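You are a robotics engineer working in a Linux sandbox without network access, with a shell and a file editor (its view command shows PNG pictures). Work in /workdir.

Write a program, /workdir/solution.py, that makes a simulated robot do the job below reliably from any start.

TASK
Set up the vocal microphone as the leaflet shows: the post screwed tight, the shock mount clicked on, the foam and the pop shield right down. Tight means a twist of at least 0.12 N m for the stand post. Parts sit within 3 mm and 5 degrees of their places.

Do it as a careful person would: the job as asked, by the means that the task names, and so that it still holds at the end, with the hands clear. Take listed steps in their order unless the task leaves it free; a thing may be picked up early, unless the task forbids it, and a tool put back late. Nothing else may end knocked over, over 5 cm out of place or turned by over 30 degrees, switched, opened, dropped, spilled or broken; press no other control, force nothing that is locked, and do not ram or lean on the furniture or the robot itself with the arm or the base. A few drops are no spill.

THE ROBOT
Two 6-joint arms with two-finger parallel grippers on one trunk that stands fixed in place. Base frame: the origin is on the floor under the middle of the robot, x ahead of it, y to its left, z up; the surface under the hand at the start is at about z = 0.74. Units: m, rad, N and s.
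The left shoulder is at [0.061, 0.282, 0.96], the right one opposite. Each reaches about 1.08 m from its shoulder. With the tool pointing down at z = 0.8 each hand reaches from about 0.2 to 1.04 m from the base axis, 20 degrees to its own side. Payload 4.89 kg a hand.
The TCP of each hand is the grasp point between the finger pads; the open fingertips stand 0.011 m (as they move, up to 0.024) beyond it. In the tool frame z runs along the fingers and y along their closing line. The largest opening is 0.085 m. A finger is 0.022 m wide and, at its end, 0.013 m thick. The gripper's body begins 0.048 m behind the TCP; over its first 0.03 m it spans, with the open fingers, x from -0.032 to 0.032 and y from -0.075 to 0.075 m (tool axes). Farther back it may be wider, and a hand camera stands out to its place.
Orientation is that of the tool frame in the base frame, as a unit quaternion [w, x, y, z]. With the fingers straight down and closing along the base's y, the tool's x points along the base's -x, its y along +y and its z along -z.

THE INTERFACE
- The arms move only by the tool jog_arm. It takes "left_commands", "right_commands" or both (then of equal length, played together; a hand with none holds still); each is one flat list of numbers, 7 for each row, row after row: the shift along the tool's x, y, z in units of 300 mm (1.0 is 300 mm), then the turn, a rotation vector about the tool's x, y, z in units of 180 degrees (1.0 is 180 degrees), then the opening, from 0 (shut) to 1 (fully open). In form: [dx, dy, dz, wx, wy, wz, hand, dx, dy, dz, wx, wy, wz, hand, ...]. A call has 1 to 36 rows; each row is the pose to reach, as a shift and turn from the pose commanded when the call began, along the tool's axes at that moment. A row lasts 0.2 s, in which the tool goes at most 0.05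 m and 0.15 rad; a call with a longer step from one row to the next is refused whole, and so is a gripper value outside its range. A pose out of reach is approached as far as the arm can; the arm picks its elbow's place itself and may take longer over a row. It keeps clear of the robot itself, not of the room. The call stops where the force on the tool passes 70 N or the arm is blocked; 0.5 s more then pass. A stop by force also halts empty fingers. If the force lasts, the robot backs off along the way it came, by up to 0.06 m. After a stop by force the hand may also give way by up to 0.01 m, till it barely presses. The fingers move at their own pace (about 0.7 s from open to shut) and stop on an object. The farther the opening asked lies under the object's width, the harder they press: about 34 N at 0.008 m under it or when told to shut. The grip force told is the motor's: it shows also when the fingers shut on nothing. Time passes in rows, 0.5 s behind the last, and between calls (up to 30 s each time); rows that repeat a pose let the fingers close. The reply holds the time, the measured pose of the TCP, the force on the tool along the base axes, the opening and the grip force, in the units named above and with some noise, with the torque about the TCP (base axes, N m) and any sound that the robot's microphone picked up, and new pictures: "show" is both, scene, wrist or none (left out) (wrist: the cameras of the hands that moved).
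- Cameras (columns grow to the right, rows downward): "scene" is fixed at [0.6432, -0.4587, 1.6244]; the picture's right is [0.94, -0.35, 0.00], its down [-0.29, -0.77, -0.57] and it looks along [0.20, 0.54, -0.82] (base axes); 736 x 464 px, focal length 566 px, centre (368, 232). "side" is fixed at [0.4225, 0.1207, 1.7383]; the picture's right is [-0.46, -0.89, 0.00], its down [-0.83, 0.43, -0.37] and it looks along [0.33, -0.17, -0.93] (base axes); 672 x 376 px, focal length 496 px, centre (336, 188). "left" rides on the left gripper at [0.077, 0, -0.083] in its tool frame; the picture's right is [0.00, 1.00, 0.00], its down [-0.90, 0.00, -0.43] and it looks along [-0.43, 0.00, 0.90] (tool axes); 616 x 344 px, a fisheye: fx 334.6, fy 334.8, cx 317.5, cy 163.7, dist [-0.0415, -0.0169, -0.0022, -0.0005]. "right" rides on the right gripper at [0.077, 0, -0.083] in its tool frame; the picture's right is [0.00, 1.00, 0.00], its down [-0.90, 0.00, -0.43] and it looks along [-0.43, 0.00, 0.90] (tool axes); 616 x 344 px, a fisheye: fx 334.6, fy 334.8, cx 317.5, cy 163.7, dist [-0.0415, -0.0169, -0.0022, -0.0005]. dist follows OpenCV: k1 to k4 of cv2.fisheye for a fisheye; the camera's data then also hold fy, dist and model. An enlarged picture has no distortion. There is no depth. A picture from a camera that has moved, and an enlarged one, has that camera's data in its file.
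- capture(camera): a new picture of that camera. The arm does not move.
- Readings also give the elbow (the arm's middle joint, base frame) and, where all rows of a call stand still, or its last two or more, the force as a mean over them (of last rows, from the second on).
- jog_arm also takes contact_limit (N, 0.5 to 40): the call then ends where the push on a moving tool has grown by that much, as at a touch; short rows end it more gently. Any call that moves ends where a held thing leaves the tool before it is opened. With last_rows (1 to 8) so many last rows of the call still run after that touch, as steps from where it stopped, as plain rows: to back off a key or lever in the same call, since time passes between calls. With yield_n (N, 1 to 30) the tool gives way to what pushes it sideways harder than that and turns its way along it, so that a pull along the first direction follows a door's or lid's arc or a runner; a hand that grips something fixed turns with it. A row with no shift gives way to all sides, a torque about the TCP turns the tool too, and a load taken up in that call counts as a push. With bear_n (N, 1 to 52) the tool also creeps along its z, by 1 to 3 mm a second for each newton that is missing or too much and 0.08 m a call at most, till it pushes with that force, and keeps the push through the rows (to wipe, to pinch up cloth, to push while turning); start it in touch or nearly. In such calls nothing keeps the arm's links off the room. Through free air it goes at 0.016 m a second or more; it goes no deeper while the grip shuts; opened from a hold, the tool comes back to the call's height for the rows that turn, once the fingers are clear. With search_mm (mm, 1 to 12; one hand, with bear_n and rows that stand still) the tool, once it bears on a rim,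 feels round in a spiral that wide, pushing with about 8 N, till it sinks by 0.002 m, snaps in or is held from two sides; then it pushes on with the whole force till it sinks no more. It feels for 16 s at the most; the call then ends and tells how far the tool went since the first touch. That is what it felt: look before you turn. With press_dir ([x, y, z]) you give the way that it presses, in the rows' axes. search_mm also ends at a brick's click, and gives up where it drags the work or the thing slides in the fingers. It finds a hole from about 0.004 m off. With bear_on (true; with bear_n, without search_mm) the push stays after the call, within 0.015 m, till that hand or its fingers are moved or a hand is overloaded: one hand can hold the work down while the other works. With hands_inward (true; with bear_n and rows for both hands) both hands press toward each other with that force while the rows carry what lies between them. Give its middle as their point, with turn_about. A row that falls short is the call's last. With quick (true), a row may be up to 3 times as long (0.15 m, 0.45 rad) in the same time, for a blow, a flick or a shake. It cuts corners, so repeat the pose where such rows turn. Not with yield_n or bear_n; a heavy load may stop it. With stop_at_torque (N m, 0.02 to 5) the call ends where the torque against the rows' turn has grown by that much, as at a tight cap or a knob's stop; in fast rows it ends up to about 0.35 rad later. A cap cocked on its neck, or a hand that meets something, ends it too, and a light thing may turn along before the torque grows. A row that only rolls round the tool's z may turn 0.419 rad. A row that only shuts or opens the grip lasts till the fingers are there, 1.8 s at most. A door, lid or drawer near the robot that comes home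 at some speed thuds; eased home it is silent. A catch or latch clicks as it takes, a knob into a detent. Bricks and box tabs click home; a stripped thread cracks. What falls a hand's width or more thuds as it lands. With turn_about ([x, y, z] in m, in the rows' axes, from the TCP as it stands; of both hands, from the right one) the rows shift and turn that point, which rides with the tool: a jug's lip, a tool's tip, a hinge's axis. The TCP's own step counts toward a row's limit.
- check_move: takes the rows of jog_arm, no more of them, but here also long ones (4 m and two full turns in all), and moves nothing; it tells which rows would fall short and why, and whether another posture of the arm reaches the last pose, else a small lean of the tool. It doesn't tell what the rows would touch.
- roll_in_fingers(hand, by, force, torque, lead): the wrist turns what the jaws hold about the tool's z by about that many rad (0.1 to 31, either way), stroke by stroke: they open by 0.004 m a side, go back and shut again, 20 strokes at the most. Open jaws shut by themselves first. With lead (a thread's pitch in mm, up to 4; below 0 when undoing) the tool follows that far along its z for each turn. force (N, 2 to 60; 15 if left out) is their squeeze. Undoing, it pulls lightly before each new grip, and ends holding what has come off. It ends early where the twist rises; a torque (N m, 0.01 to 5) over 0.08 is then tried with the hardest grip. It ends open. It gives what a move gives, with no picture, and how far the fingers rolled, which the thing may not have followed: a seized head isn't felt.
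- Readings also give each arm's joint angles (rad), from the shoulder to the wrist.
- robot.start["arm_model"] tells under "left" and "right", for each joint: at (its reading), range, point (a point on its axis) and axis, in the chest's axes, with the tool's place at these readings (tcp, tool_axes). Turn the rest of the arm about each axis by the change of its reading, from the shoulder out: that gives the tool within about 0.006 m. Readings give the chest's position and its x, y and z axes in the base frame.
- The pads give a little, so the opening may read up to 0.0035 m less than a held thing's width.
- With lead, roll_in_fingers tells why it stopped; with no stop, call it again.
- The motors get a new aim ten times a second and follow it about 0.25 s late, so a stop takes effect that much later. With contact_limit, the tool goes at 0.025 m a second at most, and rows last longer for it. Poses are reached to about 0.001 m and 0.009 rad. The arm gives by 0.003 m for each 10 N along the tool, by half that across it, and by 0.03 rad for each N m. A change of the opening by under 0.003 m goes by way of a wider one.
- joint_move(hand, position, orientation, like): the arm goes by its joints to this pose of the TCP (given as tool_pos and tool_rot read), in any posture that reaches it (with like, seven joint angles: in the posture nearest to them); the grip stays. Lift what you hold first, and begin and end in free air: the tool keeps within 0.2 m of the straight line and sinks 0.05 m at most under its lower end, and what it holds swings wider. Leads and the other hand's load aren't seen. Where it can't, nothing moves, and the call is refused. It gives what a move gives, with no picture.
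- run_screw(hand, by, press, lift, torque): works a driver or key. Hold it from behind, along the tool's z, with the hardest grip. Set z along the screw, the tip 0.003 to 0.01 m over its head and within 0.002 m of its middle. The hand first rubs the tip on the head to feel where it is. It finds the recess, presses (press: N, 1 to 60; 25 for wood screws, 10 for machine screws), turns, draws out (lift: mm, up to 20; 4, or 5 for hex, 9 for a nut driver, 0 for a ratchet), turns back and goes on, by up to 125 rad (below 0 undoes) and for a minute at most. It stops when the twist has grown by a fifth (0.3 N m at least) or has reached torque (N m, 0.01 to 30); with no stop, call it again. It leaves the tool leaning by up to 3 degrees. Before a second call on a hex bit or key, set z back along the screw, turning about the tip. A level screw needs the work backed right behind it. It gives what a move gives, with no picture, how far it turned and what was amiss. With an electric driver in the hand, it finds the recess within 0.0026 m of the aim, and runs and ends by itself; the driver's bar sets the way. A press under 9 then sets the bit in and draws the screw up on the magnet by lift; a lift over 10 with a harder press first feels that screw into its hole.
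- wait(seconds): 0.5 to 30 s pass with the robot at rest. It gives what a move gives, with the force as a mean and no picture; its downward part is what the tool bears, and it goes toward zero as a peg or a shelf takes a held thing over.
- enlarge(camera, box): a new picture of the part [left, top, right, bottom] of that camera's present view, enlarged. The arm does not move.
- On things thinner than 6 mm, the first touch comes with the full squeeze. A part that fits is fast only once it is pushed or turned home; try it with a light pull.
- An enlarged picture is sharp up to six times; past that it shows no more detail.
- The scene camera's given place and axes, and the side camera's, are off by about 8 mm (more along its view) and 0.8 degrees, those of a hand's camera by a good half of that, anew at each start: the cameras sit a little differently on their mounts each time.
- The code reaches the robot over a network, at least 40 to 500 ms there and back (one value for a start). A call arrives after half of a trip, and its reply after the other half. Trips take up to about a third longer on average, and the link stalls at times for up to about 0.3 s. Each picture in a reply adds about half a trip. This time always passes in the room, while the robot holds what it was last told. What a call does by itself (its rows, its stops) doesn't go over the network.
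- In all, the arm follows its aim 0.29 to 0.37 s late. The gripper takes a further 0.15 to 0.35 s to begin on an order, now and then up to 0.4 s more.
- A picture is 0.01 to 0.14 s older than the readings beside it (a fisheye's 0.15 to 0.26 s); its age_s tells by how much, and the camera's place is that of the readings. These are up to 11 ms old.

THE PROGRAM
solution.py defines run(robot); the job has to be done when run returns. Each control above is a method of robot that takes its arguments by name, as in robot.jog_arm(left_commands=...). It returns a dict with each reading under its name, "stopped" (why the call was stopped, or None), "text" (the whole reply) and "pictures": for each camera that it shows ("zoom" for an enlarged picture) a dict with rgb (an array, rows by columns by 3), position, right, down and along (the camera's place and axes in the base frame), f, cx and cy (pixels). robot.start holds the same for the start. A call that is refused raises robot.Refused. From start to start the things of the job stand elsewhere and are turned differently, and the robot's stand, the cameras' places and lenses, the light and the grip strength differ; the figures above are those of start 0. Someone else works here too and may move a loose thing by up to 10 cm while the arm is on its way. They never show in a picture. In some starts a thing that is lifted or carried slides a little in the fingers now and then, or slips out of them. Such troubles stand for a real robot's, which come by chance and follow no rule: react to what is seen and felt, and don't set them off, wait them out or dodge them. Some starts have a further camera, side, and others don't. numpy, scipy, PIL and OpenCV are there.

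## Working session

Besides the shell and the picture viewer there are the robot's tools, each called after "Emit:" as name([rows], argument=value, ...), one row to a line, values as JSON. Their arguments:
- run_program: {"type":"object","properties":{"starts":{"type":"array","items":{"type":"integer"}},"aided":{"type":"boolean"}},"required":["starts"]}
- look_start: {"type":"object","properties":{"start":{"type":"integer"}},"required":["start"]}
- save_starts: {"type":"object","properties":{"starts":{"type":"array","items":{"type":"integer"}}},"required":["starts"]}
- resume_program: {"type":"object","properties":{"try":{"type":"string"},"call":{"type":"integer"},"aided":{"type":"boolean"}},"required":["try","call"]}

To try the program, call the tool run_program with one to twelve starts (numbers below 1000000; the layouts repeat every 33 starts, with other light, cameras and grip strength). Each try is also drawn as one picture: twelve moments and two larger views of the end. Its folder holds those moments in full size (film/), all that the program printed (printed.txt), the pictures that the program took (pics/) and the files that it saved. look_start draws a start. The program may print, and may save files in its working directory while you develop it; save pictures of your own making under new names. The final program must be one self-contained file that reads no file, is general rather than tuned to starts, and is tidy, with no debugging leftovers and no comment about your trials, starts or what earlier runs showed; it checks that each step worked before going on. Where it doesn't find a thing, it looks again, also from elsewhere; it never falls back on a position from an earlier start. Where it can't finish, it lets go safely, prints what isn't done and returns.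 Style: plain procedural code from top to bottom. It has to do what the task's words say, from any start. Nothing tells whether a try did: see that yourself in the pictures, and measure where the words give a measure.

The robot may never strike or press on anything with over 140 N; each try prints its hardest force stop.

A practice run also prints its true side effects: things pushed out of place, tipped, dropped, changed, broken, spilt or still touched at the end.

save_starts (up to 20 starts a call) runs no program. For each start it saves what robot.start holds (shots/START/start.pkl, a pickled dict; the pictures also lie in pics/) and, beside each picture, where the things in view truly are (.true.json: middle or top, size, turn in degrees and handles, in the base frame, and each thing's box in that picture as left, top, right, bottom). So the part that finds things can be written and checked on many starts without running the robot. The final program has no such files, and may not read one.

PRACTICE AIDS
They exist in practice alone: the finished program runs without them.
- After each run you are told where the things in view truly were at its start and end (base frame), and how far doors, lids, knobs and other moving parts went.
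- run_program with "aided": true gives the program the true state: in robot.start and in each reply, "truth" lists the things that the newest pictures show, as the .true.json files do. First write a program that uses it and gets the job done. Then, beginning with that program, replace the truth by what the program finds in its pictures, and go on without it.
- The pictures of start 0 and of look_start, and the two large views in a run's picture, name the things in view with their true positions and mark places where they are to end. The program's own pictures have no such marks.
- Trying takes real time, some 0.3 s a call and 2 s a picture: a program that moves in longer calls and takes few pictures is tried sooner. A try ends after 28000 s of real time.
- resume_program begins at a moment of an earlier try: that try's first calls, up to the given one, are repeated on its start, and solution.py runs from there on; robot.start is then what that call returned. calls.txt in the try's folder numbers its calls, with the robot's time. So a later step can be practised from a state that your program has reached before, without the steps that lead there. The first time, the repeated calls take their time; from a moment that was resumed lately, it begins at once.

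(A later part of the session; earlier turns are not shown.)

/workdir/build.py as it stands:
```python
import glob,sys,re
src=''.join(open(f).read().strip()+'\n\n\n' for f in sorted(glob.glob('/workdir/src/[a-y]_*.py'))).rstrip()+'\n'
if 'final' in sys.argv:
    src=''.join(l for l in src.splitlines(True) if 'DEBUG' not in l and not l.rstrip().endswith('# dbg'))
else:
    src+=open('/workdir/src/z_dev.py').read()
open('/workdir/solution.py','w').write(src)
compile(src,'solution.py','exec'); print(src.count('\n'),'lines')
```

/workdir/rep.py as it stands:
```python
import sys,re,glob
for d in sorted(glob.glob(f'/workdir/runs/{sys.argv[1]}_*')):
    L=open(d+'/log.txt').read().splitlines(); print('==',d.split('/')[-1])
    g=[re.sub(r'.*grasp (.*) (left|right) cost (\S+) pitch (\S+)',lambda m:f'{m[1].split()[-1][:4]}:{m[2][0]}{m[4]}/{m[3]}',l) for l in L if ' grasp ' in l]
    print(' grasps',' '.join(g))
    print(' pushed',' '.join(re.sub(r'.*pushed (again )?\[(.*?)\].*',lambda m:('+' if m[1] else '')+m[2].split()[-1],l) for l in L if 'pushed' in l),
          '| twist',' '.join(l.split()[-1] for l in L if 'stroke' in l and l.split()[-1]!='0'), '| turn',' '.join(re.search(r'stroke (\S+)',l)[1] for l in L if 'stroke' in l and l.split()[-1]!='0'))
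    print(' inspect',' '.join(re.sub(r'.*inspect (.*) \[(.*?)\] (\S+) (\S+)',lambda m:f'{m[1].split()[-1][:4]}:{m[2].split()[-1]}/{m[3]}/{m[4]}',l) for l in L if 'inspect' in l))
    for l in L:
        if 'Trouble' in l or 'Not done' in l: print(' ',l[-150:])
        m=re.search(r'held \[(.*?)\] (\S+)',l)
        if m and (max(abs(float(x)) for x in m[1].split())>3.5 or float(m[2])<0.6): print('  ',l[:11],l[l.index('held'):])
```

```bash
cd /workdir && cat src/k_mate.py src/m_run.py src/z_dev.py
```

```text
# ---------------------------------------------------------------- putting a part on

def mouth_of(cell, part):
    return to_world(seat_of(cell, part), UP * part.depth)


def on_seat(cell, part):
    """A part's pose in the frame of its seat."""
    hand = holder_of(cell, part)
    pose = tool_of(cell, hand) @ cell.held[hand].pose if hand else cell.poses[part.name]
    return inv(seat_of(cell, part)) @ pose


def has_entered(cell, part):
    pose = on_seat(cell, part)
    return norm(pose[:2, 3]) < 4 * MM and -4 * MM < pose[2, 3] < part.depth - 3 * MM and tilt_of(pose) < 10 * DEGREE


def check_stack(cell, views, part, others):
    """Refines the pose of the stand, and that of the piece which takes the part."""
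    stacked, base = [BASE] + cell.fitted, cell.poses[BASE.name]
    stack = [piece for each in stacked for piece in placed(each.shape, inv(base) @ cell.poses[each.name])]
    loose = standing_shapes(cell, [each.name for each in stacked])
    pose, share, _ = fit(views, stack, base, others + loose, base, [0.02] * 2 + [1e-5] * 4, 3 * MM)
    print('DEBUG  stack', ((pose - base)[:3, 3] / MM).round(1), round(share, 2), _, end=' ')
    if share < 0.45:
        raise Trouble('the stand is no longer where it was')
    move_stack(cell, pose)
    pose, others = cell.poses[part.on.name], others + standing_shapes(cell, [part.on.name])
    if part is SHIELD:
        # Only the socket shows how the base is turned.
        pivot, others = pose @ motion(turn=(np.pi / 2, 0, 0)), others + placed(BASE.shape[:1], pose)
        pose, share, count = scan(views, BASE.shape[1:], pose, others, pivot,
                                  [(0, 0), (0, 0), (-0.4, 0.4)], [1e-5] * 4 + [0.05, 1e-5])
        print('socket', round(turn_of(inv(base) @ pose)[2] / DEGREE, 1), round(share, 2), count, end=' ')  # dbg
        if share > 0.5 and count > 25:
            move_stack(cell, pose)
    elif part is not POST:
        spread = [0.3 * MM] * 3 + [0.008] * 3
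        cell.poses[part.on.name] = fit(views, part.on.shape, pose, others, pose, spread, 1.5 * MM)[0]


def measure_both(cell, hand, part):
    """Looks with both cameras at the held part and its place, and refines the poses of both."""
    views = [look(cell, side, mouth_of(cell, part) + UP * 0.02, 0.095) for side in SIDE]
    check_stack(cell, views, part, placed(part.shape, tool_of(cell, hand) @ cell.held[hand].pose))
    measure_held(cell, hand, views)
    print('off', (on_seat(cell, part)[:3, 3] / MM).round(1), round(tilt_of(on_seat(cell, part)) / DEGREE, 1))  # dbg


def tool_over_seat(cell, hand, part, height):
    """The tool pose that holds the part in line with its seat, at a height over it.
    A slight lean is left as it is, since the arm turns only in coarse steps."""
    pose, tool, held = on_seat(cell, part), tool_of(cell, hand), cell.held[hand]
    spin = np.arctan2(pose[1, 0] - pose[0, 1], pose[0, 0] + pose[1, 1])
    spin = np.round(spin / np.pi) * np.pi if part is SHIELD else spin
    goal = seat_of(cell, part) @ motion(UP * height, UP * spin)
    if angle_between(goal, tool @ held.pose) > 0.6 * DEGREE:
        return goal @ inv(held.pose)
    return frame_of((tool + goal - tool @ held.pose)[:3, 3], aim_of(cell, hand)[:3, :3])


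def line_up(cell, hand, part):
    """Brings the held part just over its place, until the pictures show it in line."""
    for _ in range(4):
        measure_both(cell, hand, part)
        pose = on_seat(cell, part)
        approach(cell, hand, tool_over_seat(cell, hand, part, part.depth + 5 * MM))
        if norm(pose[:2, 3]) < 2.5 * MM and tilt_of(pose) < 1.5 * DEGREE and pose[2, 3] < part.depth + 10 * MM:
            return


def seating_for(cell, hand):
    """The pose on its seat that suits the held part best; None if it cannot be put on as it is held."""
    held = cell.held[hand]
    return best_seating(cell, around_seat(cell, held.part), hand, held.part, inv(held.pose), held.width)[1]


def insert(cell, hand, part):
    """Carries the held part to its place and slides it on; tells whether a click was heard."""
    held, place = cell.held[hand], seating_for(cell, hand)
    if place is None:
        raise Trouble(f'the {part.name} cannot be put on as it is held')
    park(cell, OTHER[hand])
    travel(cell, hand, raised(place, part.depth + HOVER) @ inv(held.pose))
    watch(cell, OTHER[hand], mouth_of(cell, part) + UP * 0.01, 0.1, tool_of(cell, hand)[:3, 1])
    for attempt in range(4):
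        line_up(cell, hand, part)
        goal = tool_over_seat(cell, hand, part, -2 * MM - part.push * 0.3 * MM)
        if part is SHIELD:
            # It stays upright in its loose socket if the blade slides down the wall toward which it tends to lean.
            side = -np.sign(held.origin[2, 0]) * (goal @ held.pose)[:3, 0]
            goal = frame_of(side * 0.01 * norm(held.pose[:3, 3])) @ goal
        heard = slide(cell, hand, goal, step=2 * MM, contact_limit=part.push)['text']
        print('DEBUG pushed', (on_seat(cell, part)[:3, 3] / MM).round(1), cell.reading[f'{hand}_wrist_force'], heard.count('snap'), cell.reading['stopped'] and cell.reading['stopped'][:20])
        if attempt and not has_entered(cell, part):
            tool = aim_of(cell, hand)
            heard += jog(cell, hand, [tool] * 2, bear_n=max(part.push, 8), search_mm=3,
                         press_dir=(-UP @ tool[:3, :3]).tolist())['text']
        if part is not POST and 'snap' not in heard and has_entered(cell, part) and on_seat(cell, part)[2, 3] > MM:
            goal = raised(aim_of(cell, hand), -on_seat(cell, part)[2, 3] - 4 * MM)
            heard += slide(cell, hand, goal, step=2 * MM, contact_limit=max(part.push, 10))['text']
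            print('DEBUG pushed again', (on_seat(cell, part)[:3, 3] / MM).round(1), cell.reading[f'{hand}_wrist_force'])
        if part is MOUNT and 'snap' not in heard:
            measure_both(cell, hand, part)
        if has_entered(cell, part):
            return 'snap' in heard
        slide(cell, hand, raised(aim_of(cell, hand), 8 * MM))
    raise Trouble(f'the {part.name} does not go on')


def inspect(cell, hand, part):
    """Looks from the side at a part that has been let go, and refines its pose."""
    height, radius = (0.1, 0.13) if part is SHIELD else (0.01, 0.1)
    target = mouth_of(cell, part) + UP * height
    watch(cell, OTHER[hand], target, radius, tool_of(cell, hand)[:3, 1])
    views = [look(cell, side, target, radius) for side in SIDE]
    check_stack(cell, views, part, [])
    pose, share, _ = fit_on_seat(cell, views, part)
    if share < 0.4:
        raise Trouble(f'the {part.name} is not seen on its place')
    cell.poses[part.name] = pose
    print('inspect', part.name, (on_seat(cell, part)[:3, 3] / MM).round(1), round(tilt_of(on_seat(cell, part)) / DEGREE, 1), round(share, 2))  # dbg


def come_from_above(cell, part, height, opening):
    """Sends the hand with the most room over a part on its place, pointing down.
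    Returns the hand and its pose with the TCP at a height on the part's axis."""
    around, pose = around_seat(cell, part), seat_of(cell, part) @ frame_of(UP * on_seat(cell, part)[2, 3])
    tools = [pose @ spin @ motion(UP * height, (0, np.pi, 0)) for spin in spins_of(BASE)]
    choices = [(tool, backed(tool, APPROACH)) for tool in tools]
    cost, number, hand = min(((*cheapest(cell, around, hand, choices, bare_hand(opening)), hand) for hand in SIDE),
                             key=lambda entry: entry[0])
    if number is None:
        raise Trouble(f'no hand can get over the {part.name}')
    park(cell, OTHER[hand])
    set_opening(cell, hand, opening)
    travel(cell, hand, choices[number][1])
    check_stack(cell, [look(cell, hand, pose[:3, 3], 0.1)], part, [])
    shift = seat_of(cell, part) @ frame_of(UP * on_seat(cell, part)[2, 3]) @ inv(pose)
    return hand, shift @ tools[number]


def press_home(cell, part):
    """Presses on a part's top with the fingertips; returns the hand."""
    top, opening = part.top
    hand, touching = come_from_above(cell, part, top + tip_reach(opening), opening)
    force = part.push + 10
    approach(cell, hand, backed(touching, 6 * MM))
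    travel_down = on_seat(cell, part)[2, 3] + 3 * MM + force * 0.3 * MM
    slide(cell, hand, backed(touching, -travel_down), step=1.5 * MM, contact_limit=force)
    slide(cell, hand, backed(touching, APPROACH))
    return hand


# ---------------------------------------------------------------- screwing the post down

COLLAR_GRIP, COLLAR_WIDTH, THREAD_LEAD = 0.032, 0.022, 1.4 * MM / (2 * np.pi)
LEAST_TWIST, GOOD_TWIST = 0.145, 0.175


def free_rolls(cell, hand, tool, opening):
    """The spans of angles by which the tool can be rolled about its z without meeting anything."""
    around = surroundings(cell, hand, [POST.name, BASE.name])
    angles = np.arange(-2.8, 2.81, 0.1) - joints_for(hand, tool)[5]
    free = [clearance(cell, around, hand, tool @ spun(angle), bare_hand(opening))[0] > 0.01 for angle in angles]
    return [(angles[span][0], angles[span][-1]) for span in ndimage.find_objects(ndimage.label(free)[0])]


def stroke(cell, hand, start, axis, angle, sink):
    """Turns the post clockwise about an axis given in the tool frame, sinking with its thread;
    tells whether the twist has risen."""
    tools = [start @ axis @ motion(UP * min(turn * THREAD_LEAD, sink), UP * turn) @ inv(axis)
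             for turn in np.linspace(0, angle, int(angle / 0.135) + 2)[1:]]
    return bool(follow(cell, hand, tools, rest=0, stop_at_torque=0.1)['stopped'])


def start_thread(cell, hand):
    """Gives the post its first turn before it is let go, where it is held from above."""
    tool, axis = aim_of(cell, hand), cell.held[hand].pose @ motion(turn=(np.pi, 0, 0))
    if tilt_of(axis) < 5 * DEGREE:
        for low, high in free_rolls(cell, hand, tool, COLLAR_WIDTH + RELEASE_ROOM):
            if low <= 0.1 < high:
                stroke(cell, hand, backed(tool, -0.6 * MM), axis, min(high, 4.2), 2 * MM)


def roll_by(cell, hand, angle):
    start = aim_of(cell, hand)
    turns = np.linspace(0, angle, int(abs(angle) / 0.38) + 2)[1:]
    return follow(cell, hand, [start @ spun(turn) for turn in turns], rest=int(len(turns) > 1))


def creep_tight(cell, hand):
    """Turns on in small steps until the twist is good or has stopped growing; returns the highest twist."""
    twists = []
    for _ in range(24):
        twists.append(roll_by(cell, hand, 0.02)[f'{hand}_ft_torque'][2])
        if len(twists) >= 6 and not 0.05 < np.mean(twists[-6:]) < GOOD_TWIST:
            break
    print('DEBUG twists', twists)
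    return np.convolve(twists, np.ones(6) / 6, 'valid').max()


def screw_down(cell):
    """Turns the post by its collar, stroke by stroke, until it is tight; returns the hand."""
    opening, gap = COLLAR_WIDTH + RELEASE_ROOM, max(on_seat(cell, POST)[2, 3], 0)
    hand, tool = come_from_above(cell, POST, COLLAR_GRIP, opening)
    approach(cell, hand, tool)
    low, high = max(free_rolls(cell, hand, tool, opening), default=(0, 0),
                    key=lambda span: (span[0] <= 0.1 and span[1] >= -0.1, span[1] - span[0]))
    sweep = min(high - low - 0.5, 4.2)
    if sweep < 0.3:
        raise Trouble('there is no room to turn the post')
    tool, turned_by, twist = tool @ spun(high - 0.5 - sweep), 0, 0
    print('DEBUG screw', hand, round(low, 1), round(high, 1), round(gap / MM, 1))
    while twist < LEAST_TWIST and turned_by < 48:
        start = backed(tool, -min(turned_by * THREAD_LEAD, gap))
        roll_by(cell, hand, joints_for(hand, start)[5] - joints_for(hand, tool_of(cell, hand))[5])
        slide(cell, hand, start)
        set_opening(cell, hand, 0)
        if abs(cell.reading[f'{hand}_opening'] - COLLAR_WIDTH) > 4 * MM:
            raise Trouble('the fingers did not close well on the collar')
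        if stroke(cell, hand, start, np.eye(4), sweep, max(gap - turned_by * THREAD_LEAD, 0)):
            twist = creep_tight(cell, hand)
        turned_by += max(joints_for(hand, tool_of(cell, hand))[5] - joints_for(hand, start)[5], 0.3)
        print('DEBUG  stroke', round(turned_by, 1), cell.reading[f'{hand}_wrist_force'], cell.reading[f'{hand}_opening'], round(twist, 3))
        set_opening(cell, hand, opening)
    slide(cell, hand, backed(tool_of(cell, hand), APPROACH), step=0.015)
    if twist < LEAST_TWIST:
        raise Trouble('the post does not get tight')
    return hand

# ---------------------------------------------------------------- the job

def new_cell(robot):
    """All that the program knows of the robot and the table."""
    cell = SimpleNamespace(
        robot=robot, reading=dict(robot.start), rng=np.random.default_rng(0), calibrated=False, mapped=False,
        doubt=0.0, false_leads=0, aim={},
        offset={hand: np.zeros(3) for hand in SIDE}, mounting={hand: np.eye(4) for hand in SIDE}, lens={},
        opening={hand: FULL_OPENING for hand in SIDE}, held={hand: None for hand in SIDE},
        board=frame_of(np.r_[(WORK_LOW + WORK_HIGH) / 2, BOARD_TOP]), clutter=np.zeros((0, 3)), fixtures=[],
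        poses={}, missing=set(), fitted=[], resettings=3)
    for hand in SIDE:
        cell.aim[hand] = tool_of(cell, hand)
        view = make_view(robot.start['pictures'][hand], hand, [])
        cell.lens[hand] = SimpleNamespace(frame=inv(tool_of(cell, hand)) @ view.told, focal=view.focal,
                                          centre=view.centre, size=np.array(view.rgb.shape[1::-1]))
    return cell


def draw_back(cell):
    """Takes both hands out of the work, letting go of anything that they do not carry."""
    for hand in sorted(SIDE, key=lambda side: bool(cell.held[side])):
        tool = tool_of(cell, hand)
        if cell.held[hand] and tool[2, 3] < 1.1:
            slide(cell, hand, raised(tool, 0.04), step=0.01)
        elif not cell.held[hand] and cell.opening[hand] < FULL_OPENING and apart(tool, parking_pose(hand)) > 0.02:
            let_go(cell, hand)
    for hand in sorted(SIDE, key=lambda side: cell.opening[side] < FULL_OPENING):
        park(cell, hand)


def put_on(cell, part):
    """Fetches a part, slides it on, lets go and looks at it; tells whether a click was heard."""
    hand = holder_of(cell, part) or pick_up(cell, part)
    if seating_for(cell, hand) is None:
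        handover = choose_handover(cell, hand)
        if handover is None:
            set_down(cell, hand)
            raise Trouble(f'the {part.name} has to be picked up in another way')
        hand_over(cell, hand, *handover)
        hand = OTHER[hand]
    clicked = insert(cell, hand, part)
    if part is POST:
        start_thread(cell, hand)
    let_go(cell, hand)
    inspect(cell, hand, part)
    return clicked


def sits_within(cell, part, gap, lean):
    pose = on_seat(cell, part)
    return pose[2, 3] < gap and tilt_of(pose) < lean


def fit_part(cell, part):
    """One go at a step, from wherever it stands; ends with the part checked on its seat."""
    clicked = False
    if holder_of(cell, part) or not has_entered(cell, part):
        clicked = put_on(cell, part)
    if part is POST:
        inspect(cell, screw_down(cell), part)
    elif part is SHIELD:
        # Its socket is loose: a shield that leans is better set again than pressed.
        while cell.resettings and not sits_within(cell, part, 1.5 * MM, 1.3 * DEGREE):
            cell.resettings -= 1
            put_on(cell, part)
    elif not sits_within(cell, part, 1.5 * MM, 5 * DEGREE) or (part is MOUNT and not clicked):
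        inspect(cell, press_home(cell, part), part)
    if not sits_within(cell, part, 2 * MM, 4.5 * DEGREE):
        raise Trouble(f'the {part.name} is not right down')


def complete_step(cell, part):
    """Tries a step several times, looking around anew after each trouble; tells whether it is done."""
    vain_searches = 0
    for attempt in range(9):
        try:
            if attempt:
                draw_back(cell)
            if attempt or not cell.calibrated or part.name in cell.missing:
                look_around(cell, part)
            cell.doubt = 0.7 * max(attempt - 1, 0)
            fit_part(cell, part)
            cell.fitted.append(part)
            print(f'The {part.name} is on.')
            return True
        except (Trouble, cell.robot.Refused) as trouble:
            print(f'Trouble: {trouble}')
            vain_searches += part.name in cell.missing
            if vain_searches == 3:
                break
    return False


def run(robot):
    cell = new_cell(robot)
    for hand in SIDE:
        tool = tool_of(cell, hand)
        slide(cell, hand, raised(tool, max(1.1 - tool[2, 3], 0)))
    for part in STEPS:
        if not complete_step(cell, part):
            print('Not done:', ', '.join(later.name for later in STEPS[STEPS.index(part):]))
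            break
    try:
        for hand in SIDE:
            if cell.held[hand]:
                set_down(cell, hand)
        draw_back(cell)
    except (Trouble, robot.Refused) as trouble:
        print(f'Trouble while clearing the hands: {trouble}')

import time as _time, builtins as _b, traceback as _tb, pickle as _pk
_run = run
_new_cell = new_cell
_S = {}
def new_cell(robot):
    _S['cell'] = _new_cell(robot); return _S['cell']
def print(*a, **k):
    s = ' '.join(map(str, a))
    with open('log.txt', 'a') as f:
        if s.startswith(('DEBUG', 'T', 'Not')): f.write('[%4.0f %4.0f] ' % (_time.time() - _S['t0'], _S['cell'].reading.get('time_s', 0)))
        f.write(s.replace('DEBUG ', '') + k.get('end', '\n'))
    if s.startswith(('Trouble', 'Not done')): _b.print(s[:140])
    if s.startswith(('T', 'Not')):
        c = _S['cell']; _S['n'] = _S.get('n', 0) + 1
        _pk.dump({k: v for k, v in vars(c).items() if k != 'robot'} | dict(reading={k: v for k, v in c.reading.items() if k != 'pictures'}), open('cell%d.pkl' % _S['n'], 'wb'))
def run(robot):
    _S['t0'] = _time.time(); _S['n'] = 0
    try:
        _run(robot)
    except Exception:
        _b.print(_tb.format_exc()[-1200:])
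    _b.print('real', round(_time.time() - _S['t0']), 's')
```

```bash
cd /workdir && cp -r src src_bak_039 && python build.py && ls runs | tail -5 && nproc
```

```text
1777 lines
038_start225
038_start226
038_start227
038_start228
038_start230
2
```

Emit:
run_program(starts=[225,103,240,241,242,243])

```text
start 225: the program ran to its end; ended at 530 s after 215 calls; force stops 0; side effects: none; picture: runs/039_start225/film.png
truly, at the start (base frame, m): round stand base middle [0.637, 0.063, 0.769], turned -121.0 degrees; vocal microphone middle [0.913, -0.066, 0.814], turned 135.0 degrees; foam windscreen middle [0.68, -0.128, 0.786], turned 120.0 degrees; pop shield middle [0.8, 0.151, 0.864], turned -90.0 degrees; stand post middle [0.61, -0.167, 0.79], turned -14.0 degrees; shock mount middle [0.735, -0.219, 0.766], turned 16.0 degrees; synthesiser tuning knob middle [0.725, -0.337, 0.803], turned to -0.0 degrees (shut -135.0, open 135.0); synthesiser speed knob middle [0.725, -0.409, 0.803], turned to -0.0 degrees (shut -135.0, open 135.0); synthesiser brightness knob middle [0.725, -0.481, 0.803], turned to -0.0 degrees (shut -135.0, open 135.0); desk synthesiser middle [0.673, -0.445, 0.769], turned -90.0 degrees; purple patch plug middle [0.826, -0.323, 0.746], turned -90.0 degrees; blue patch plug middle [0.826, -0.287, 0.746], turned -90.0 degrees; purple patch plug middle [0.826, -0.357, 0.746], turned -90.0 degrees; blue patch plug middle [0.826, -0.253, 0.746], turned -90.0 degrees; yellow patch plug middle [0.826, -0.393, 0.746], turned -90.0 degrees; yellow patch plug middle [0.826, -0.427, 0.746], turned -90.0 degrees
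truly, at the end (base frame, m): round stand base middle [0.637, 0.062, 0.769], turned -121.0 degrees; vocal microphone middle [0.637, 0.063, 0.92], turned 153.0 degrees; foam windscreen middle [0.636, 0.062, 0.962], turned 106.0 degrees; pop shield middle [0.667, 0.113, 0.88], turned -121.0 degrees; stand post middle [0.637, 0.062, 0.811], turned 36.0 degrees; shock mount middle [0.637, 0.062, 0.859], turned -45.0 degrees
truly, parts that move: synthesiser tuning knob turns from -135 (shut) to 135 (open) degrees: -0 at the start, -0 to -0 on the way, -0 at the end; synthesiser speed knob turns from -135 (shut) to 135 (open) degrees: -0 at the start, -0 to -0 on the way, -0 at the end; synthesiser brightness knob turns from -135 (shut) to 135 (open) degrees: -0 at the start, -0 to -0 on the way, -0 at the end; synthesiser loudness knob turns from -135 (shut) to 135 (open) degrees: -0 at the start, -0 to -0 on the way, -0 at the end
real 715 s

start 103: the program ran to its end; ended at 657 s after 227 calls; force stops 0; side effects: none; picture: runs/039_start103/film.png
truly, at the start (base frame, m): round stand base middle [0.625, 0.136, 0.769], turned 136.0 degrees; vocal microphone middle [0.98, -0.083, 0.759], turned 73.0 degrees; foam windscreen middle [0.593, -0.091, 0.786], turned -109.0 degrees; pop shield middle [0.818, 0.191, 0.864], turned -94.0 degrees; stand post middle [0.695, -0.14, 0.778], turned -64.0 degrees; shock mount middle [0.755, -0.074, 0.778], turned 32.0 degrees; synthesiser tuning knob middle [0.725, -0.287, 0.803], turned to -0.0 degrees (shut -135.0, open 135.0); synthesiser speed knob middle [0.725, -0.359, 0.803], turned to -0.0 degrees (shut -135.0, open 135.0); blue patch plug middle [0.826, -0.203, 0.746], turned -90.0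 degrees; blue patch plug middle [0.826, -0.237, 0.746], turned -90.0 degrees; desk synthesiser middle [0.673, -0.395, 0.769], turned -90.0 degrees; purple patch plug middle [0.826, -0.273, 0.746], turned -90.0 degrees; synthesiser brightness knob middle [0.725, -0.431, 0.803], turned to -0.0 degrees (shut -135.0, open 135.0); purple patch plug middle [0.826, -0.307, 0.746], turned -90.0 degrees; yellow patch plug middle [0.826, -0.343, 0.746], turned -90.0 degrees; yellow patch plug middle [0.826, -0.377, 0.746], turned -90.0 degrees
truly, at the end (base frame, m): round stand base middle [0.625, 0.137, 0.769], turned 136.0 degrees; vocal microphone middle [0.626, 0.138, 0.92], turned 155.0 degrees; foam windscreen middle [0.625, 0.137, 0.962], turned -96.0 degrees; pop shield middle [0.665, 0.099, 0.88], turned -44.0 degrees; stand post middle [0.625, 0.137, 0.811], turned -26.0 degrees; shock mount middle [0.625, 0.137, 0.859], turned 24.0 degrees
truly, parts that move: synthesiser tuning knob turns from -135 (shut) to 135 (open) degrees: -0 at the start, -0 to -0 on the way, -0 at the end; synthesiser speed knob turns from -135 (shut) to 135 (open) degrees: -0 at the start, -0 to -0 on the way, -0 at the end; synthesiser brightness knob turns from -135 (shut) to 135 (open) degrees: -0 at the start, -0 to -0 on the way, -0 at the end
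real 846 s

start 240: the program ran to its end; ended at 710 s after 281 calls; force stops 0; side effects: none; picture: runs/039_start240/film.png
truly, at the start (base frame, m): round stand base middle [0.65, 0.121, 0.769], turned -95.0 degrees; vocal microphone middle [0.812, -0.209, 0.802], turned 3.0 degrees; foam windscreen middle [0.778, 0.016, 0.786], turned -147.0 degrees; pop shield middle [0.814, 0.139, 0.864], turned -95.0 degrees; stand post middle [0.619, -0.185, 0.778], turned 157.0 degrees; shock mount middle [0.701, -0.208, 0.766], turned 123.0 degrees; synthesiser tuning knob middle [0.725, -0.337, 0.803], turned to -0.0 degrees (shut -135.0, open 135.0); synthesiser speed knob middle [0.725, -0.409, 0.803], turned to -0.0 degrees (shut -135.0, open 135.0); red t-shirt middle [0.687, 0.671, 0.774]; microphone work board middle [0.742, -0.002, 0.757], turned -95.0 degrees; desk synthesiser middle [0.673, -0.445, 0.769], turned -90.0 degrees
truly, at the end (base frame, m): round stand base middle [0.65, 0.122, 0.769], turned -96.0 degrees; vocal microphone middle [0.65, 0.122, 0.92], turned 47.0 degrees; foam windscreen middle [0.649, 0.122, 0.962], turned -141.0 degrees; pop shield middle [0.656, 0.18, 0.88], turned -96.0 degrees; stand post middle [0.65, 0.122, 0.811], turned 156.0 degrees; shock mount middle [0.65, 0.122, 0.859], turned 68.0 degrees
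truly, parts that move: synthesiser tuning knob turns from -135 (shut) to 135 (open) degrees: -0 at the start, -0 to -0 on the way, -0 at the end; synthesiser speed knob turns from -135 (shut) to 135 (open) degrees: -0 at the start, -0 to -0 on the way, -0 at the end; synthesiser brightness knob turns from -135 (shut) to 135 (open) degrees: -0 at the start, -0 to -0 on the way, -0 at the end
Trouble: the fingers did not close well on the shock mount
real 870 s

start 241: the program ran to its end; ended at 529 s after 203 calls; force stops 0; side effects: none; picture: runs/039_start241/film.png
truly, at the start (base frame, m): round stand base middle [0.672, 0.02, 0.769], turned 164.0 degrees; vocal microphone middle [0.907, -0.241, 0.814], turned 176.0 degrees; foam windscreen middle [0.83, 0.143, 0.774], turned -24.0 degrees; pop shield middle [0.837, 0.051, 0.864], turned -90.0 degrees; stand post middle [0.731, -0.175, 0.79], turned -38.0 degrees; shock mount middle [0.816, -0.263, 0.778], turned 171.0 degrees
truly, at the end (base frame, m): round stand base middle [0.673, 0.018, 0.769], turned 163.0 degrees; vocal microphone middle [0.673, 0.018, 0.92], turned -156.0 degrees; foam windscreen middle [0.672, 0.018, 0.962], turned 55.0 degrees; pop shield middle [0.728, 0.002, 0.88], turned 164.0 degrees; stand post middle [0.673, 0.018, 0.811], turned -23.0 degrees; shock mount middle [0.673, 0.018, 0.859], turned -130.0 degrees
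truly, parts that move: synthesiser tuning knob turns from -135 (shut) to 135 (open) degrees: -0 at the start, -0 to -0 on the way, -0 at the end; synthesiser speed knob turns from -135 (shut) to 135 (open) degrees: -0 at the start, -0 to -0 on the way, -0 at the end
real 677 s

start 242: the program ran to its end; ended at 943 s after 339 calls; force stops 0; side effects: none; picture: runs/039_start242/film.png
truly, at the start (base frame, m): round stand base middle [0.817, -0.013, 0.769], turned -2.0 degrees; vocal microphone middle [0.965, -0.202, 0.797], turned -164.0 degrees; foam windscreen middle [0.778, 0.197, 0.774], turned 15.0 degrees; pop shield middle [0.79, 0.104, 0.864], turned -89.0 degrees; stand post middle [0.69, -0.244, 0.778], turned 30.0 degrees; shock mount middle [0.758, -0.25, 0.766], turned 139.0 degrees; synthesiser tuning knob middle [0.725, -0.387, 0.803], turned to -0.0 degrees (shut -135.0, open 135.0); synthesiser speed knob middle [0.725, -0.459, 0.803], turned to -0.0 degrees (shut -135.0, open 135.0); desk synthesiser middle [0.673, -0.495, 0.769], turned -90.0 degrees; microphone work board middle [0.731, -0.043, 0.757], turned -89.0 degrees; synthesiser brightness knob middle [0.725, -0.531, 0.803], turned to -0.0 degrees (shut -135.0, open 135.0); blue patch plug middle [0.826, -0.303, 0.746], turned -90.0 degrees; blue patch plug middle [0.826, -0.337, 0.746], turned -90.0 degrees; purple patch plug middle [0.826, -0.373, 0.746], turned -90.0 degrees; purple patch plug middle [0.826, -0.407, 0.746], turned -90.0 degrees
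truly, at the end (base frame, m): round stand base middle [0.817, -0.013, 0.769], turned -2.0 degrees; vocal microphone middle [0.817, -0.013, 0.92], turned 158.0 degrees; foam windscreen middle [0.818, -0.013, 0.962], turned 73.0 degrees; pop shield middle [0.76, -0.011, 0.88], turned 178.0 degrees; stand post middle [0.817, -0.013, 0.811], turned 34.0 degrees; shock mount middle [0.817, -0.013, 0.859], turned -87.0 degrees
truly, parts that move: synthesiser tuning knob turns from -135 (shut) to 135 (open) degrees: -0 at the start, -0 to -0 on the way, -0 at the end; synthesiser speed knob turns from -135 (shut) to 135 (open) degrees: -0 at the start, -0 to -0 on the way, -0 at the end; synthesiser brightness knob turns from -135 (shut) to 135 (open) degrees: -0 at the start, -0 to -0 on the way, -0 at the end
Trouble: the right hand falls short of its goal: stopped in row 13 (right hand): the force on the tool changed by as much as was asked; the 
real 1046 s

start 243: the program ran to its end; ended at 620 s after 227 calls; force stops 0; side effects: none; picture: runs/039_start243/film.png
truly, at the start (base frame, m): round stand base middle [0.639, 0.207, 0.769], turned 141.0 degrees; vocal microphone middle [0.822, -0.042, 0.814], turned 15.0 degrees; foam windscreen middle [0.808, 0.124, 0.786], turned 113.0 degrees; pop shield middle [0.797, 0.27, 0.864], turned -90.0 degrees; stand post middle [0.608, 0.043, 0.79], turned -122.0 degrees; shock mount middle [0.704, -0.124, 0.766], turned 158.0 degrees; synthesiser tuning knob middle [0.725, -0.237, 0.803], turned to -0.0 degrees (shut -135.0, open 135.0); synthesiser speed knob middle [0.725, -0.309, 0.803], turned to -0.0 degrees (shut -135.0, open 135.0); desk synthesiser middle [0.673, -0.345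, 0.769], turned -90.0 degrees; synthesiser brightness knob middle [0.725, -0.381, 0.803], turned to -0.0 degrees (shut -135.0, open 135.0); blue patch plug middle [0.826, -0.153, 0.746], turned -90.0 degrees; blue patch plug middle [0.826, -0.187, 0.746], turned -90.0 degrees; purple patch plug middle [0.826, -0.223, 0.746], turned -90.0 degrees; synthesiser loudness knob middle [0.725, -0.453, 0.803], turned to -0.0 degrees (shut -135.0, open 135.0); purple patch plug middle [0.826, -0.257, 0.746], turned -90.0 degrees
truly, at the end (base frame, m): round stand base middle [0.641, 0.206, 0.769], turned 141.0 degrees; vocal microphone middle [0.641, 0.206, 0.92], turned 36.0 degrees; foam windscreen middle [0.641, 0.207, 0.962], turned 118.0 degrees; pop shield middle [0.684, 0.171, 0.88], turned -39.0 degrees; stand post middle [0.641, 0.206, 0.811], turned -125.0 degrees; shock mount middle [0.641, 0.206, 0.859], turned -120.0 degrees
truly, parts that move: synthesiser tuning knob turns from -135 (shut) to 135 (open) degrees: -0 at the start, -0 to -0 on the way, -0 at the end; synthesiser speed knob turns from -135 (shut) to 135 (open) degrees: -0 at the start, -0 to -0 on the way, -0 at the end; synthesiser brightness knob turns from -135 (shut) to 135 (open) degrees: -0 at the start, -0 to -0 on the way, -0 at the end; synthesiser loudness knob turns from -135 (shut) to 135 (open) degrees: -0 at the start, -0 to -0 on the way, -0 at the end
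real 750 s
```

```bash
cd /workdir && sed -i "s/cost (\\\\S+) pitch (\\\\S+)'/cost (\\\\S+) pitch (\\\\S+).*'/" rep.py && python rep.py 039; grep -n "examined\|handover\|close \|measured" runs/039_start103/log.txt; grep -B8 -A14 Trouble runs/039_start240/log.txt | cut -c1-200; grep -B8 -A24 Trouble runs/039_start242/log.txt | cut -c1-220
```

```text
== 039_start103
 grasps post:r0/4.3 moun:r0/0.79 micr:r120/19.05 foam:r0/1.23 shie:l0/3.78
 pushed 6.2 0.2 0.1 -0.3 3.2 +3.1 | twist 0.175 | turn 22.1
 inspect post:5.1/0.1/0.83 post:0.2/0.1/0.79 moun:-0.1/0.3/0.84 micr:0.1/0.0/0.9 foam:-0.2/0.5/0.94 shie:0.1/0.8/0.88
   [ 248  127] held [-0.8 -0.7 -3.6] 0.89 87 off [-0.4 -0.  44. ] 0.4
   held [-2.1  held [-2.1  3.9 -5.4] 0.79 269 [ 633  451] measured
   [ 692  481] held [ 1.4 -1.  -4. ] 0.86 227 off [-1.1  1.4 57.8] 0.6
== 039_start225
 grasps post:r0/2.62 moun:r0/0.6 micr:r15/0.61 foam:r0/1.01 shie:l0/3.69
 pushed 5.8 -0.3 -0.3 -0.3 0. | twist 0.175 | turn 22.0
 inspect post:4.9/0.3/0.83 post:0.3/0.2/0.83 moun:-0.3/0.3/0.83 micr:-0.1/0.1/0.88 foam:0./0.5/0.94 shie:-0.2/1.0/0.84
   [ 513  372] held [ -2.    1.4 -33. ] 0.82 299 off [ 1.7 -2.2 29.9] 0.8
== 039_start240
 grasps post:l0/4.3 moun:r0/2.15 moun:r0/0.82 micr:r0/0.29 foam:r0/0.45 shie:l0/3.53 shie:l15/5.89
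 pushed 6. -0. -0.1 -0.1 0.5 -1.6 | twist 0.177 | turn 22.4
 inspect post:4.8/0.3/0.77 post:-0.2/0.2/0.78 moun:0.4/0.2/0.79 micr:-0.2/0.1/0.84 foam:0.1/0.3/0.95 shie:-0.9/1.4/0.83 shie:-0.5/0.7/0.86
  [ 460  314] Trouble: the fingers did not close well on the shock mount
   [ 726  542] held [-0.3 -0.1  4.6] 0.96 119 off [ 0.4  1.1 95. ] 0.3
   [ 776  607] held [ 0.4  1.8 -5.8] 0.79 167 off [-4.8  0.9 43.9] 0.3
== 039_start241
 grasps post:r0/1.85 moun:r0/1.11 micr:r15/0.49 foam:l15/0.77 shie:l15/4.71
 pushed 6.9 0.4 -0.3 0.2 0.5 | twist 0.21 | turn 23.0
 inspect post:5.6/0.1/0.86 post:0.1/0.0/0.86 moun:0.3/0.2/0.85 micr:-0.4/0.1/0.85 foam:0./0.2/0.97 shie:-0.2/0.1/0.86
   [ 202  122] held [-0.6  0.8 -0.6] 0.49 68 off [ 0.5 -0.4 46. ] 0.7
== 039_start242
 grasps post:r0/4.4 moun:r15/1.73 micr:r60/2.24 micr:r60/2.52 foam:l15/0.9 shie:l15/4.43 shie:l60/7.87 shie:l60/7.9 shie:r0/5.9
 pushed 6.2 -0.3 0.2 -0.3 3.9 +3.8 0.1 0.1 0.9 | twist 0.19 | turn 22.7
 inspect post:5.6/0.1/0.82 post:0.4/0.1/0.84 moun:0.1/0.0/0.85 micr:-0.3/0.1/0.83 foam:-0./0.2/0.95 shie:0.5/2.4/0.86 shie:0.3/1.6/0.88 shie:0.2/3.1/0.88 shie:0.2/0.1/0.86
  ow 13 (right hand): the force on the tool changed by as much as was asked; the commanded pose now lies on the row's line, as far along as the tool got
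   [ 708  570] held [ 0.1 -0.  -5.3] 0.85 151 off [-0.4  0.3 27.4] 0.6
   [ 999  896] held [-0.7  0.4 -5.4] 0.84 205 off [-1.1  0.2 46.6] 0.3
== 039_start243
 grasps post:l0/2.09 moun:l0/0.38 micr:r15/0.51 foam:r15/0.65 shie:l0/3.63
 pushed 10.4 6.3 -0.1 -0.3 -0.3 2.4 +2.3 | twist 0.182 | turn 23.1
 inspect post:5.5/0.1/0.82 post:0.4/0.1/0.87 moun:0.1/0.3/0.87 micr:-0.3/0.5/0.89 foam:0.1/0.1/0.95 shie:0.2/0.7/0.88
9:[ 225  107] close post [-0.1  0.1 -0. ] 0.76 89
29:[ 476  323] close shock mount [ 0.1  0.2 -0. ] 0.9 124
38:[ 541  389] examined microphone [ 0.9194 -0.0649  0.759 ] 90 0.87 498
40:[ 587  417] close microphone [ 0.3 -0.  -0.1] 0.77 167
42:[ 606  427] handover left 0.1 pitch 0 [ 0.  0. 95.] gap 9
43:held [-2.1  3.9 -5.4] 0.79 269 [ 633  451] measured
53:[ 741  528] close foam [ 0.6  0.7 -0. ] 0.97 99
63:[ 789  590] close pop shield [ 0.5 -0.1  0.1] 0.95 164
[ 408  267] twists [0.14, 0.13, 0.13, 0.09, 0.02, 0.16, 0.17, 0.17, 0.09, 0.19, 0.22, 0.22]
[ 408  267]  stroke 22.4 [1.0, -0.4, 0.8] 0.0218 0.177
[ 420  277]  stack [0.8 1.2 0. ] 0.77 385 inspect post [-0.1  0.3 -0.2] 0.2 0.78
[ 420  277] The post is on.
[ 437  277] grasp shock mount right cost 2.15 pitch 0 [-0.  0. 46.] 79
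[ 453  305] close shock mount [-0.4  0.2 -0. ] 0.89 124
   reach [-1.5 -2.5  0. ] [ 2. -2. -0.]
   reach2 [-0.4  0.4 -0.9]
[ 460  314] Trouble: the fingers did not close well on the shock mount
[ 529  383] found base (array([0.6499, 0.1223, 0.752 ]), 0) 0.7 2383
[ 530  383] found pop shield (array([0.813 , 0.1379, 0.7518]), 2) 0.81 2173
[ 532  383] found foam (array([0.7771, 0.0168, 0.752 ]), 0) 0.94 1020
[ 534  383] found microphone (array([ 0.811 , -0.2085,  0.74  ]), 0) 0.78 1304
[ 545  383] found shock mount (array([ 0.6449, -0.2464,  0.74  ]), 0) 0.66 662
[ 556  383] grasp shock mount right cost 0.82 pitch 0 [-0.  0. 39.] 79
[ 567  407] close shock mount [ 0.5 -0.2 -0. ] 0.91 124
   reach [ 1.4 -0.8 -0.1] [-1. -1. -3.]
   reach2 [-0.5  0.6 -0.1]
[ 583  428]  stack [ 0.  -0.4  0. ] 0.9 455 held [-0.2 -0.1 -0.1] 0.78 173 off [-0.3  1.8 53.2] 0.1
   reach [ 0.7  0.9 -1.3] [-2.  3.  2.]
   reach2 [-0.3  0.5  1. ]
[ 592  434]  stack [ 0.1 -0.1  0. ] 0.93 387 held [-0.5 -0.7  0.1] 0.78 178 off [ 0.2 -0.9 22.1] 0.5
   reach [-0.9 -0.1 -0.2] [-2.  2.  1.]
   reach [-0.5  0.3 -0.2] [ 7. -2. -1.]
[ 503  367] pushed [ 0.  -0.1 -0.3] [-0.9, -0.9, 12.9] 1 None
[ 513  377]  stack [-0.1  0.2  0. ] 0.82 423 inspect shock mount [ 0.1 -0.2  0.1] 0.0 0.85
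[ 514  377] The shock mount is on.
[ 532  403] examined microphone [ 0.9217 -0.2016  0.7515] 43 0.86 505
[ 541  403] grasp microphone right cost 2.24 pitch 60 [ 0.  0. 66.] 58
[ 548  418] close microphone [ 0.7  0.9 -0.7] 0.89 167
   reach [ -3.  -12.6  16.3] [-2. 12. -6.]
[ 549  422] Trouble: the right hand falls short of its goal: stopped in row 13 (right hand): the force on the tool changed by as much as was asked; the commanded pose now lies on the row's line, as far along as the tool 
[ 621  501] found base (array([ 0.8175, -0.0137,  0.752 ]), 0) 0.77 2736
[ 622  501] found pop shield (array([0.79  , 0.1019, 0.752 ]), 2) 0.86 2320
[ 623  501] found foam (array([0.7787, 0.1961, 0.74  ]), 0) 0.98 822
[ 628  501] found microphone (array([ 0.9222, -0.2018,  0.7519]), 44) 0.76 1207
[ 669  530] examined microphone [ 0.9223 -0.2015  0.752 ] 45 0.88 498
[ 673  530] grasp microphone right cost 2.52 pitch 60 [ 0.  0. 66.] 58
[ 682  542] close microphone [-0.2  0.7 -0.8] 0.87 169
   reach [-1.1  0.2 -0.7] [-1.  5.  1.]
   reach2 [-0.2 -0.3  0.4]
[ 701  564]  stack [ 0.   0.7 -0. ] 0.79 193 held [-2.3  0.5 -3.1] 0.82 167 off [-2.4 -0.6 58.9] 10.5
   reach [-0.  -0.3 -0.3] [-4. -2.  0.]
[ 708  570]  stack [ 0.5 -0.6 -0. ] 0.85 180 held [ 0.1 -0.  -5.3] 0.85 151 off [-0.4  0.3 27.4] 0.6
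   reach [-0.1  0.3 -0.6] [-3. -1.  0.]
[ 715  579] pushed [-0.2  0.5  0.2] [0.1, 0.9, -0.1] 0 stopped in row 20 (r
[ 724  592]  stack [-1.   0.7  0. ] 0.83 396 inspect microphone [ 0.4 -0.6 -0.3] 0.1 0.83
[ 725  592] The microphone is on.
[ 729  592] grasp foam left cost 0.9 pitch 15 [-1.  0. 40.] 76
[ 736  609] close foam [-0.4  0.1 -0. ] 0.97 100
   reach [-0.3  0.2 -0.1] [-5. -3. -2.]
[ 755  631]  stack [ 0.4 -0.3 -0. ] 0.86 428 held [-1.2 -0.6  0. ] 0.84 131 off [-1.3 -0.6 89.3] 0.3
   reach [-0.2  0.1 -0.4] [ 1. -3.  2.]
[ 762  636]  stack [ 0.   0.1 -0. ] 0.88 401 held [-0.  -0.3 -0. ] 0.95 133 off [-0.3 -0.4 59.6] 0.3
   reach [-0.1  0.3 -0.6] [ 1. -2.  2.]
[ 771  648] pushed [-0.2  0.1 -0.3] [-0.7, -0.5, 0.6] 0 stopped in row 34 (l
```

```bash
cd /workdir && sed -n '/The foam is on/,$p' runs/039_start242/log.txt | cut -c1-200; grep -n "" runs/039_start242/calls.txt | awk '$2>410 && $2<425' | cut -c1-400; cat lab.py
```

```text
[ 780  658] The foam is on.
[ 783  658] grasp pop shield left cost 4.43 pitch 15 [ -0.  -9. 218.] 20
[ 790  671] close pop shield [ 0.9  0.2 -0. ] 0.91 165
   reach [-0.1 -0.7 -0.3] [-3. -1. -2.]
[ 812  701]  stack [0.  0.1 0. ] 0.77 633 socket 0.1 0.92 125 held [-0.7 -0.8  0.5] 0.83 250 off [-1.7 -0.4 52.7] 0.3
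   reach [ 0.3 -0.9  0.3] [ 2. -3. -1.]
[ 825  709]  stack [-0.  0.  0.] 0.77 601 socket 0.0 0.92 104 held [-0.3 -0.1  0.6] 0.81 277 off [-0.  -1.  23.9] 0.4
   reach [ 0.2 -0.3  0.8] [ 1. -2. -1.]
[ 836  721] pushed [ 1.4 -0.5  3.9] [-0.7, 1.0, 0.3] 0 stopped in row 14 (l
[ 837  722] pushed again [ 0.7 -0.5  3.8] [-1.5, 0.0, 0.8]
[ 847  733]  stack [ 0.3 -0.2  0. ] 0.81 657 socket -0.1 0.93 93 inspect pop shield [-0.6 -0.4  0.5] 2.4 0.86
[ 850  733] grasp pop shield left cost 7.87 pitch 60 [-18.   0.  57.] 36
[ 859  751] close pop shield [-0.   0.1  0.1] 0.81 110
   reach [ 0.3 -0.2  0.5] [ 2. -5.  1.]
[ 873  770]  stack [-0.2  0.4  0. ] 0.87 489 socket 0.1 0.9 120 held [-0.8 -0.1 -1.4] 0.87 176 off [-0.  -1.  51.3] 0.7
   reach [-0.8  0.4  0.6] [3. 2. 0.]
[ 884  777]  stack [ 0.1 -0.1  0. ] 0.75 512 socket 0.0 0.87 127 held [ 0.4 -0.5  0.4] 0.87 201 off [-0.6 -0.1 24. ] 0.1
   reach [-0.6 -0.   1.1] [2. 1. 0.]
   reach2 [ 0.6  0.4 -1. ]
[ 892  789] pushed [0.6 0.2 0.1] [0.5, -0.7, 1.1] 0 stopped in row 14 (l
[ 901  799]  stack [0.  0.2 0. ] 0.85 804 socket 0.2 0.92 96 inspect pop shield [-0.3 -0.2  0.3] 1.6 0.88
[ 905  799] grasp pop shield left cost 7.9 pitch 60 [-18.   0.  57.] 36
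[ 912  813] close pop shield [ 0.4 -0.2  0.1] 0.79 97
   reach [-0.5 -0.5  0.3] [-4. -2. -0.]
[ 927  831]  stack [-0.2 -0.2  0. ] 0.83 494 socket -0.1 0.91 120 held [-0.3 -0.9 -0.8] 0.87 183 off [-0.  -0.5 52.4] 0.2
   reach [-0.1 -0.4 -0.2] [ 3. -0.  0.]
[ 937  837]  stack [ 0.1 -0.1  0. ] 0.84 511 socket -0.0 0.89 125 held [ 0.1 -0.3  0.1] 0.86 200 off [-0.1 -0.6 22.9] 0.3
   reach [ 0.3  0.3 -0.2] [ 2. -0.  0.]
[ 946  847] pushed [ 0.2 -0.4  0.1] [-0.2, 0.6, 1.1] 0 stopped in row 16 (l
[ 957  857]  stack [-0.  -0.1  0. ] 0.83 803 socket 0.0 0.92 95 inspect pop shield [ 0.3 -0.3  0.2] 3.1 0.88
[ 962  857] grasp pop shield right cost 5.9 pitch 0 [ -0.  -0. 219.] 20
[ 975  877] close pop shield [-1.3 -1.2 -0.1] 0.94 98
   reach [-0.1 -0.3 -0.2] [3. 1. 4.]
[ 999  896]  stack [-0.  -0.3  0. ] 0.73 598 socket -0.2 0.88 116 held [-0.7  0.4 -5.4] 0.84 205 off [-1.1  0.2 46.6] 0.3
   reach [-0.3  0.  -0.4] [-1. -1.  3.]
[1011  903]  stack [-0.2  0.1  0. ] 0.72 585 socket 0.0 0.89 100 held [ 0.3 -0.2  0.4] 0.82 222 off [ 0.3 -0.2 23. ] 0.3
   reach [ 0.2 -0.2  0. ] [-1. -1.  2.]
[1023  914] pushed [-0.2 -0.   0.9] [0.0, -0.4, 0.4] 0 stopped in row 16 (r
[1036  924]  stack [ 0.3 -0.2  0. ] 0.86 615 socket 0.1 0.92 74 inspect pop shield [-0.1  0.1  0.2] 0.1 0.86
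[1038  924] The pop shield is on.
145:145 412.6 s jog_arm
146:146 417.6 s jog_arm
147:147 418.0 s enlarge
148:148 422.0 s jog_arm
149:149 423.8 s jog_arm
import glob,json,time,sys,pickle
for f in sorted(glob.glob('/workdir/src/[a-y]_*.py')): exec(compile(open(f).read(),f,'exec'))
from PIL import Image
np.set_printoptions(precision=3,suppress=True,linewidth=170)
def bare_cell():
    return SimpleNamespace(offset={h:np.zeros(3) for h in SIDE},mounting={h:np.eye(4) for h in SIDE},poses={},board=None)
def load(f,hand,opening=0.085):
    p=json.load(open(f[:-4]+'.json')); p['rgb']=np.array(Image.open(f).convert('RGB'))
    a=np.radians(25.5); told=frame_of(p['position'],np.c_[p['right'],p['down'],p['along']])
    camf=frame_of(CAMERA_AT,np.array([[0,1,0],[-np.cos(a),0,-np.sin(a)],[-np.sin(a),0,np.cos(a)]]).T)
    v=make_view(p,hand,placed(fingers(opening)+HOUSING,told@inv(camf))); v.file=f
    return v
def survey_views(run,k=0):
    fs=sorted(glob.glob(f'/workdir/runs/{run}/pics/*zoom.png'))[k:24:2]
    return [load(f,'right' if i<6 else 'left') for i,f in enumerate(fs)]
def draw(v,shape,size=300,others=[],pad=0.6,gam=0.7):
    P,N=clear_edges(v,shape,others,0.002)
    if len(P)<3: return np.zeros((size,size,3),np.uint8)
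    uv=project(v,P); m=(uv.min(0)+uv.max(0))/2; h=np.ptp(uv,axis=0).max()*pad; s=size/2/h
    im=cv2.warpAffine((255*(v.rgb/255)**gam).astype(np.uint8),np.array([[s,0,size/2-s*m[0]],[0,s,size/2-s*m[1]]]),(size,size),flags=cv2.INTER_CUBIC)
    e,w=edge_offsets(v,P,N,0.0012); sl=0.0005+0.5*norm(P[0]-v.frame[:3,3])/v.focal
    for p,ok in zip((uv-m)*s+size/2,(abs(e)<sl)&(w>0.5)): cv2.circle(im,tuple(np.round(p*16).astype(int).tolist()),12,(0,255,0) if ok else (255,0,255),-1,cv2.LINE_AA,4)
    return im
def sheet(ims,cols,out='/workdir/v/a.png'):
    ims=ims+[ims[0]*0]*(-len(ims)%cols); Image.fromarray(np.vstack([np.hstack(ims[i:i+cols]) for i in range(0,len(ims),cols)])).save(out)
FULL=dict(base='round stand base',post='stand post',mount='shock mount',mic='vocal microphone',foam='foam windscreen',shield='pop shield')
MID=dict(base=17,post=38,mount=26,mic=62.5,foam=34,shield=112)
def truth(s):
    T={}
    for f in glob.glob(f'/workdir/shots/{s%33}/pics/*.true.json'):
        for t in json.load(open(f))['things']: T[t['name']]=t
    return T
PN=dict(zip(['base','shield','foam','mic','mount','post'],PARTS)); SHAPES={k:p.shape for k,p in PN.items()}
def topview(pts,val,lo,hi,scale=700,r=1):
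    im=np.full((int(0.85*scale),int(1.3*scale),3),255,np.uint8); o=np.argsort(val)
    col=cv2.applyColorMap(np.uint8(np.clip((val-lo)/(hi-lo),0,1)*255)[:,None],cv2.COLORMAP_TURBO)[:,0,::-1]
    for x in np.arange(0.4,1.25,0.1): cv2.line(im,(0,int((1.22-x)*scale)),(9999,int((1.22-x)*scale)),(225,225,225)); cv2.putText(im,'%.1f'%x,(0,int((1.22-x)*scale)),0,0.4,(0,0,0))
    for y in np.arange(-0.6,0.65,0.1): cv2.line(im,(int((0.65-y)*scale),0),(int((0.65-y)*scale),9999),(225,225,225)); cv2.putText(im,'%.1f'%y,(int((0.65-y)*scale),12),0,0.4,(0,0,0))
    for p,k in zip(pts[o],col[o]): cv2.circle(im,(int((0.65-p[1])*scale),int((1.22-p[0])*scale)),r,k.tolist(),-1)
    return im
def run_cell(run,n):
    c=SimpleNamespace(**pickle.load(open(f'/workdir/runs/{run}/cell{n}.pkl','rb')))
    by={p.name:p for p in PARTS}; c.fitted=[by[p.name] for p in c.fitted]
    for h in c.held.values():
        if h: h.part=by[h.part.name]
    return c
def run_view(run,k,c,hand=None,opening=0.085):
    f=f'/workdir/runs/{run}/pics/{k:03d}_zoom.png'; p=json.load(open(f[:-4]+'.json'))
    v=load(f,hand or p.get('camera') or p.get('of'),opening); correct(c,v); return v
def first_survey(run,c):
    fs=sorted(glob.glob(f'/workdir/runs/{run}/pics/*zoom.png'))[:12]
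    V=[load(f,'right' if i<6 else 'left') for i,f in enumerate(fs)]
    for v in V: correct(c,v)
    return V
```

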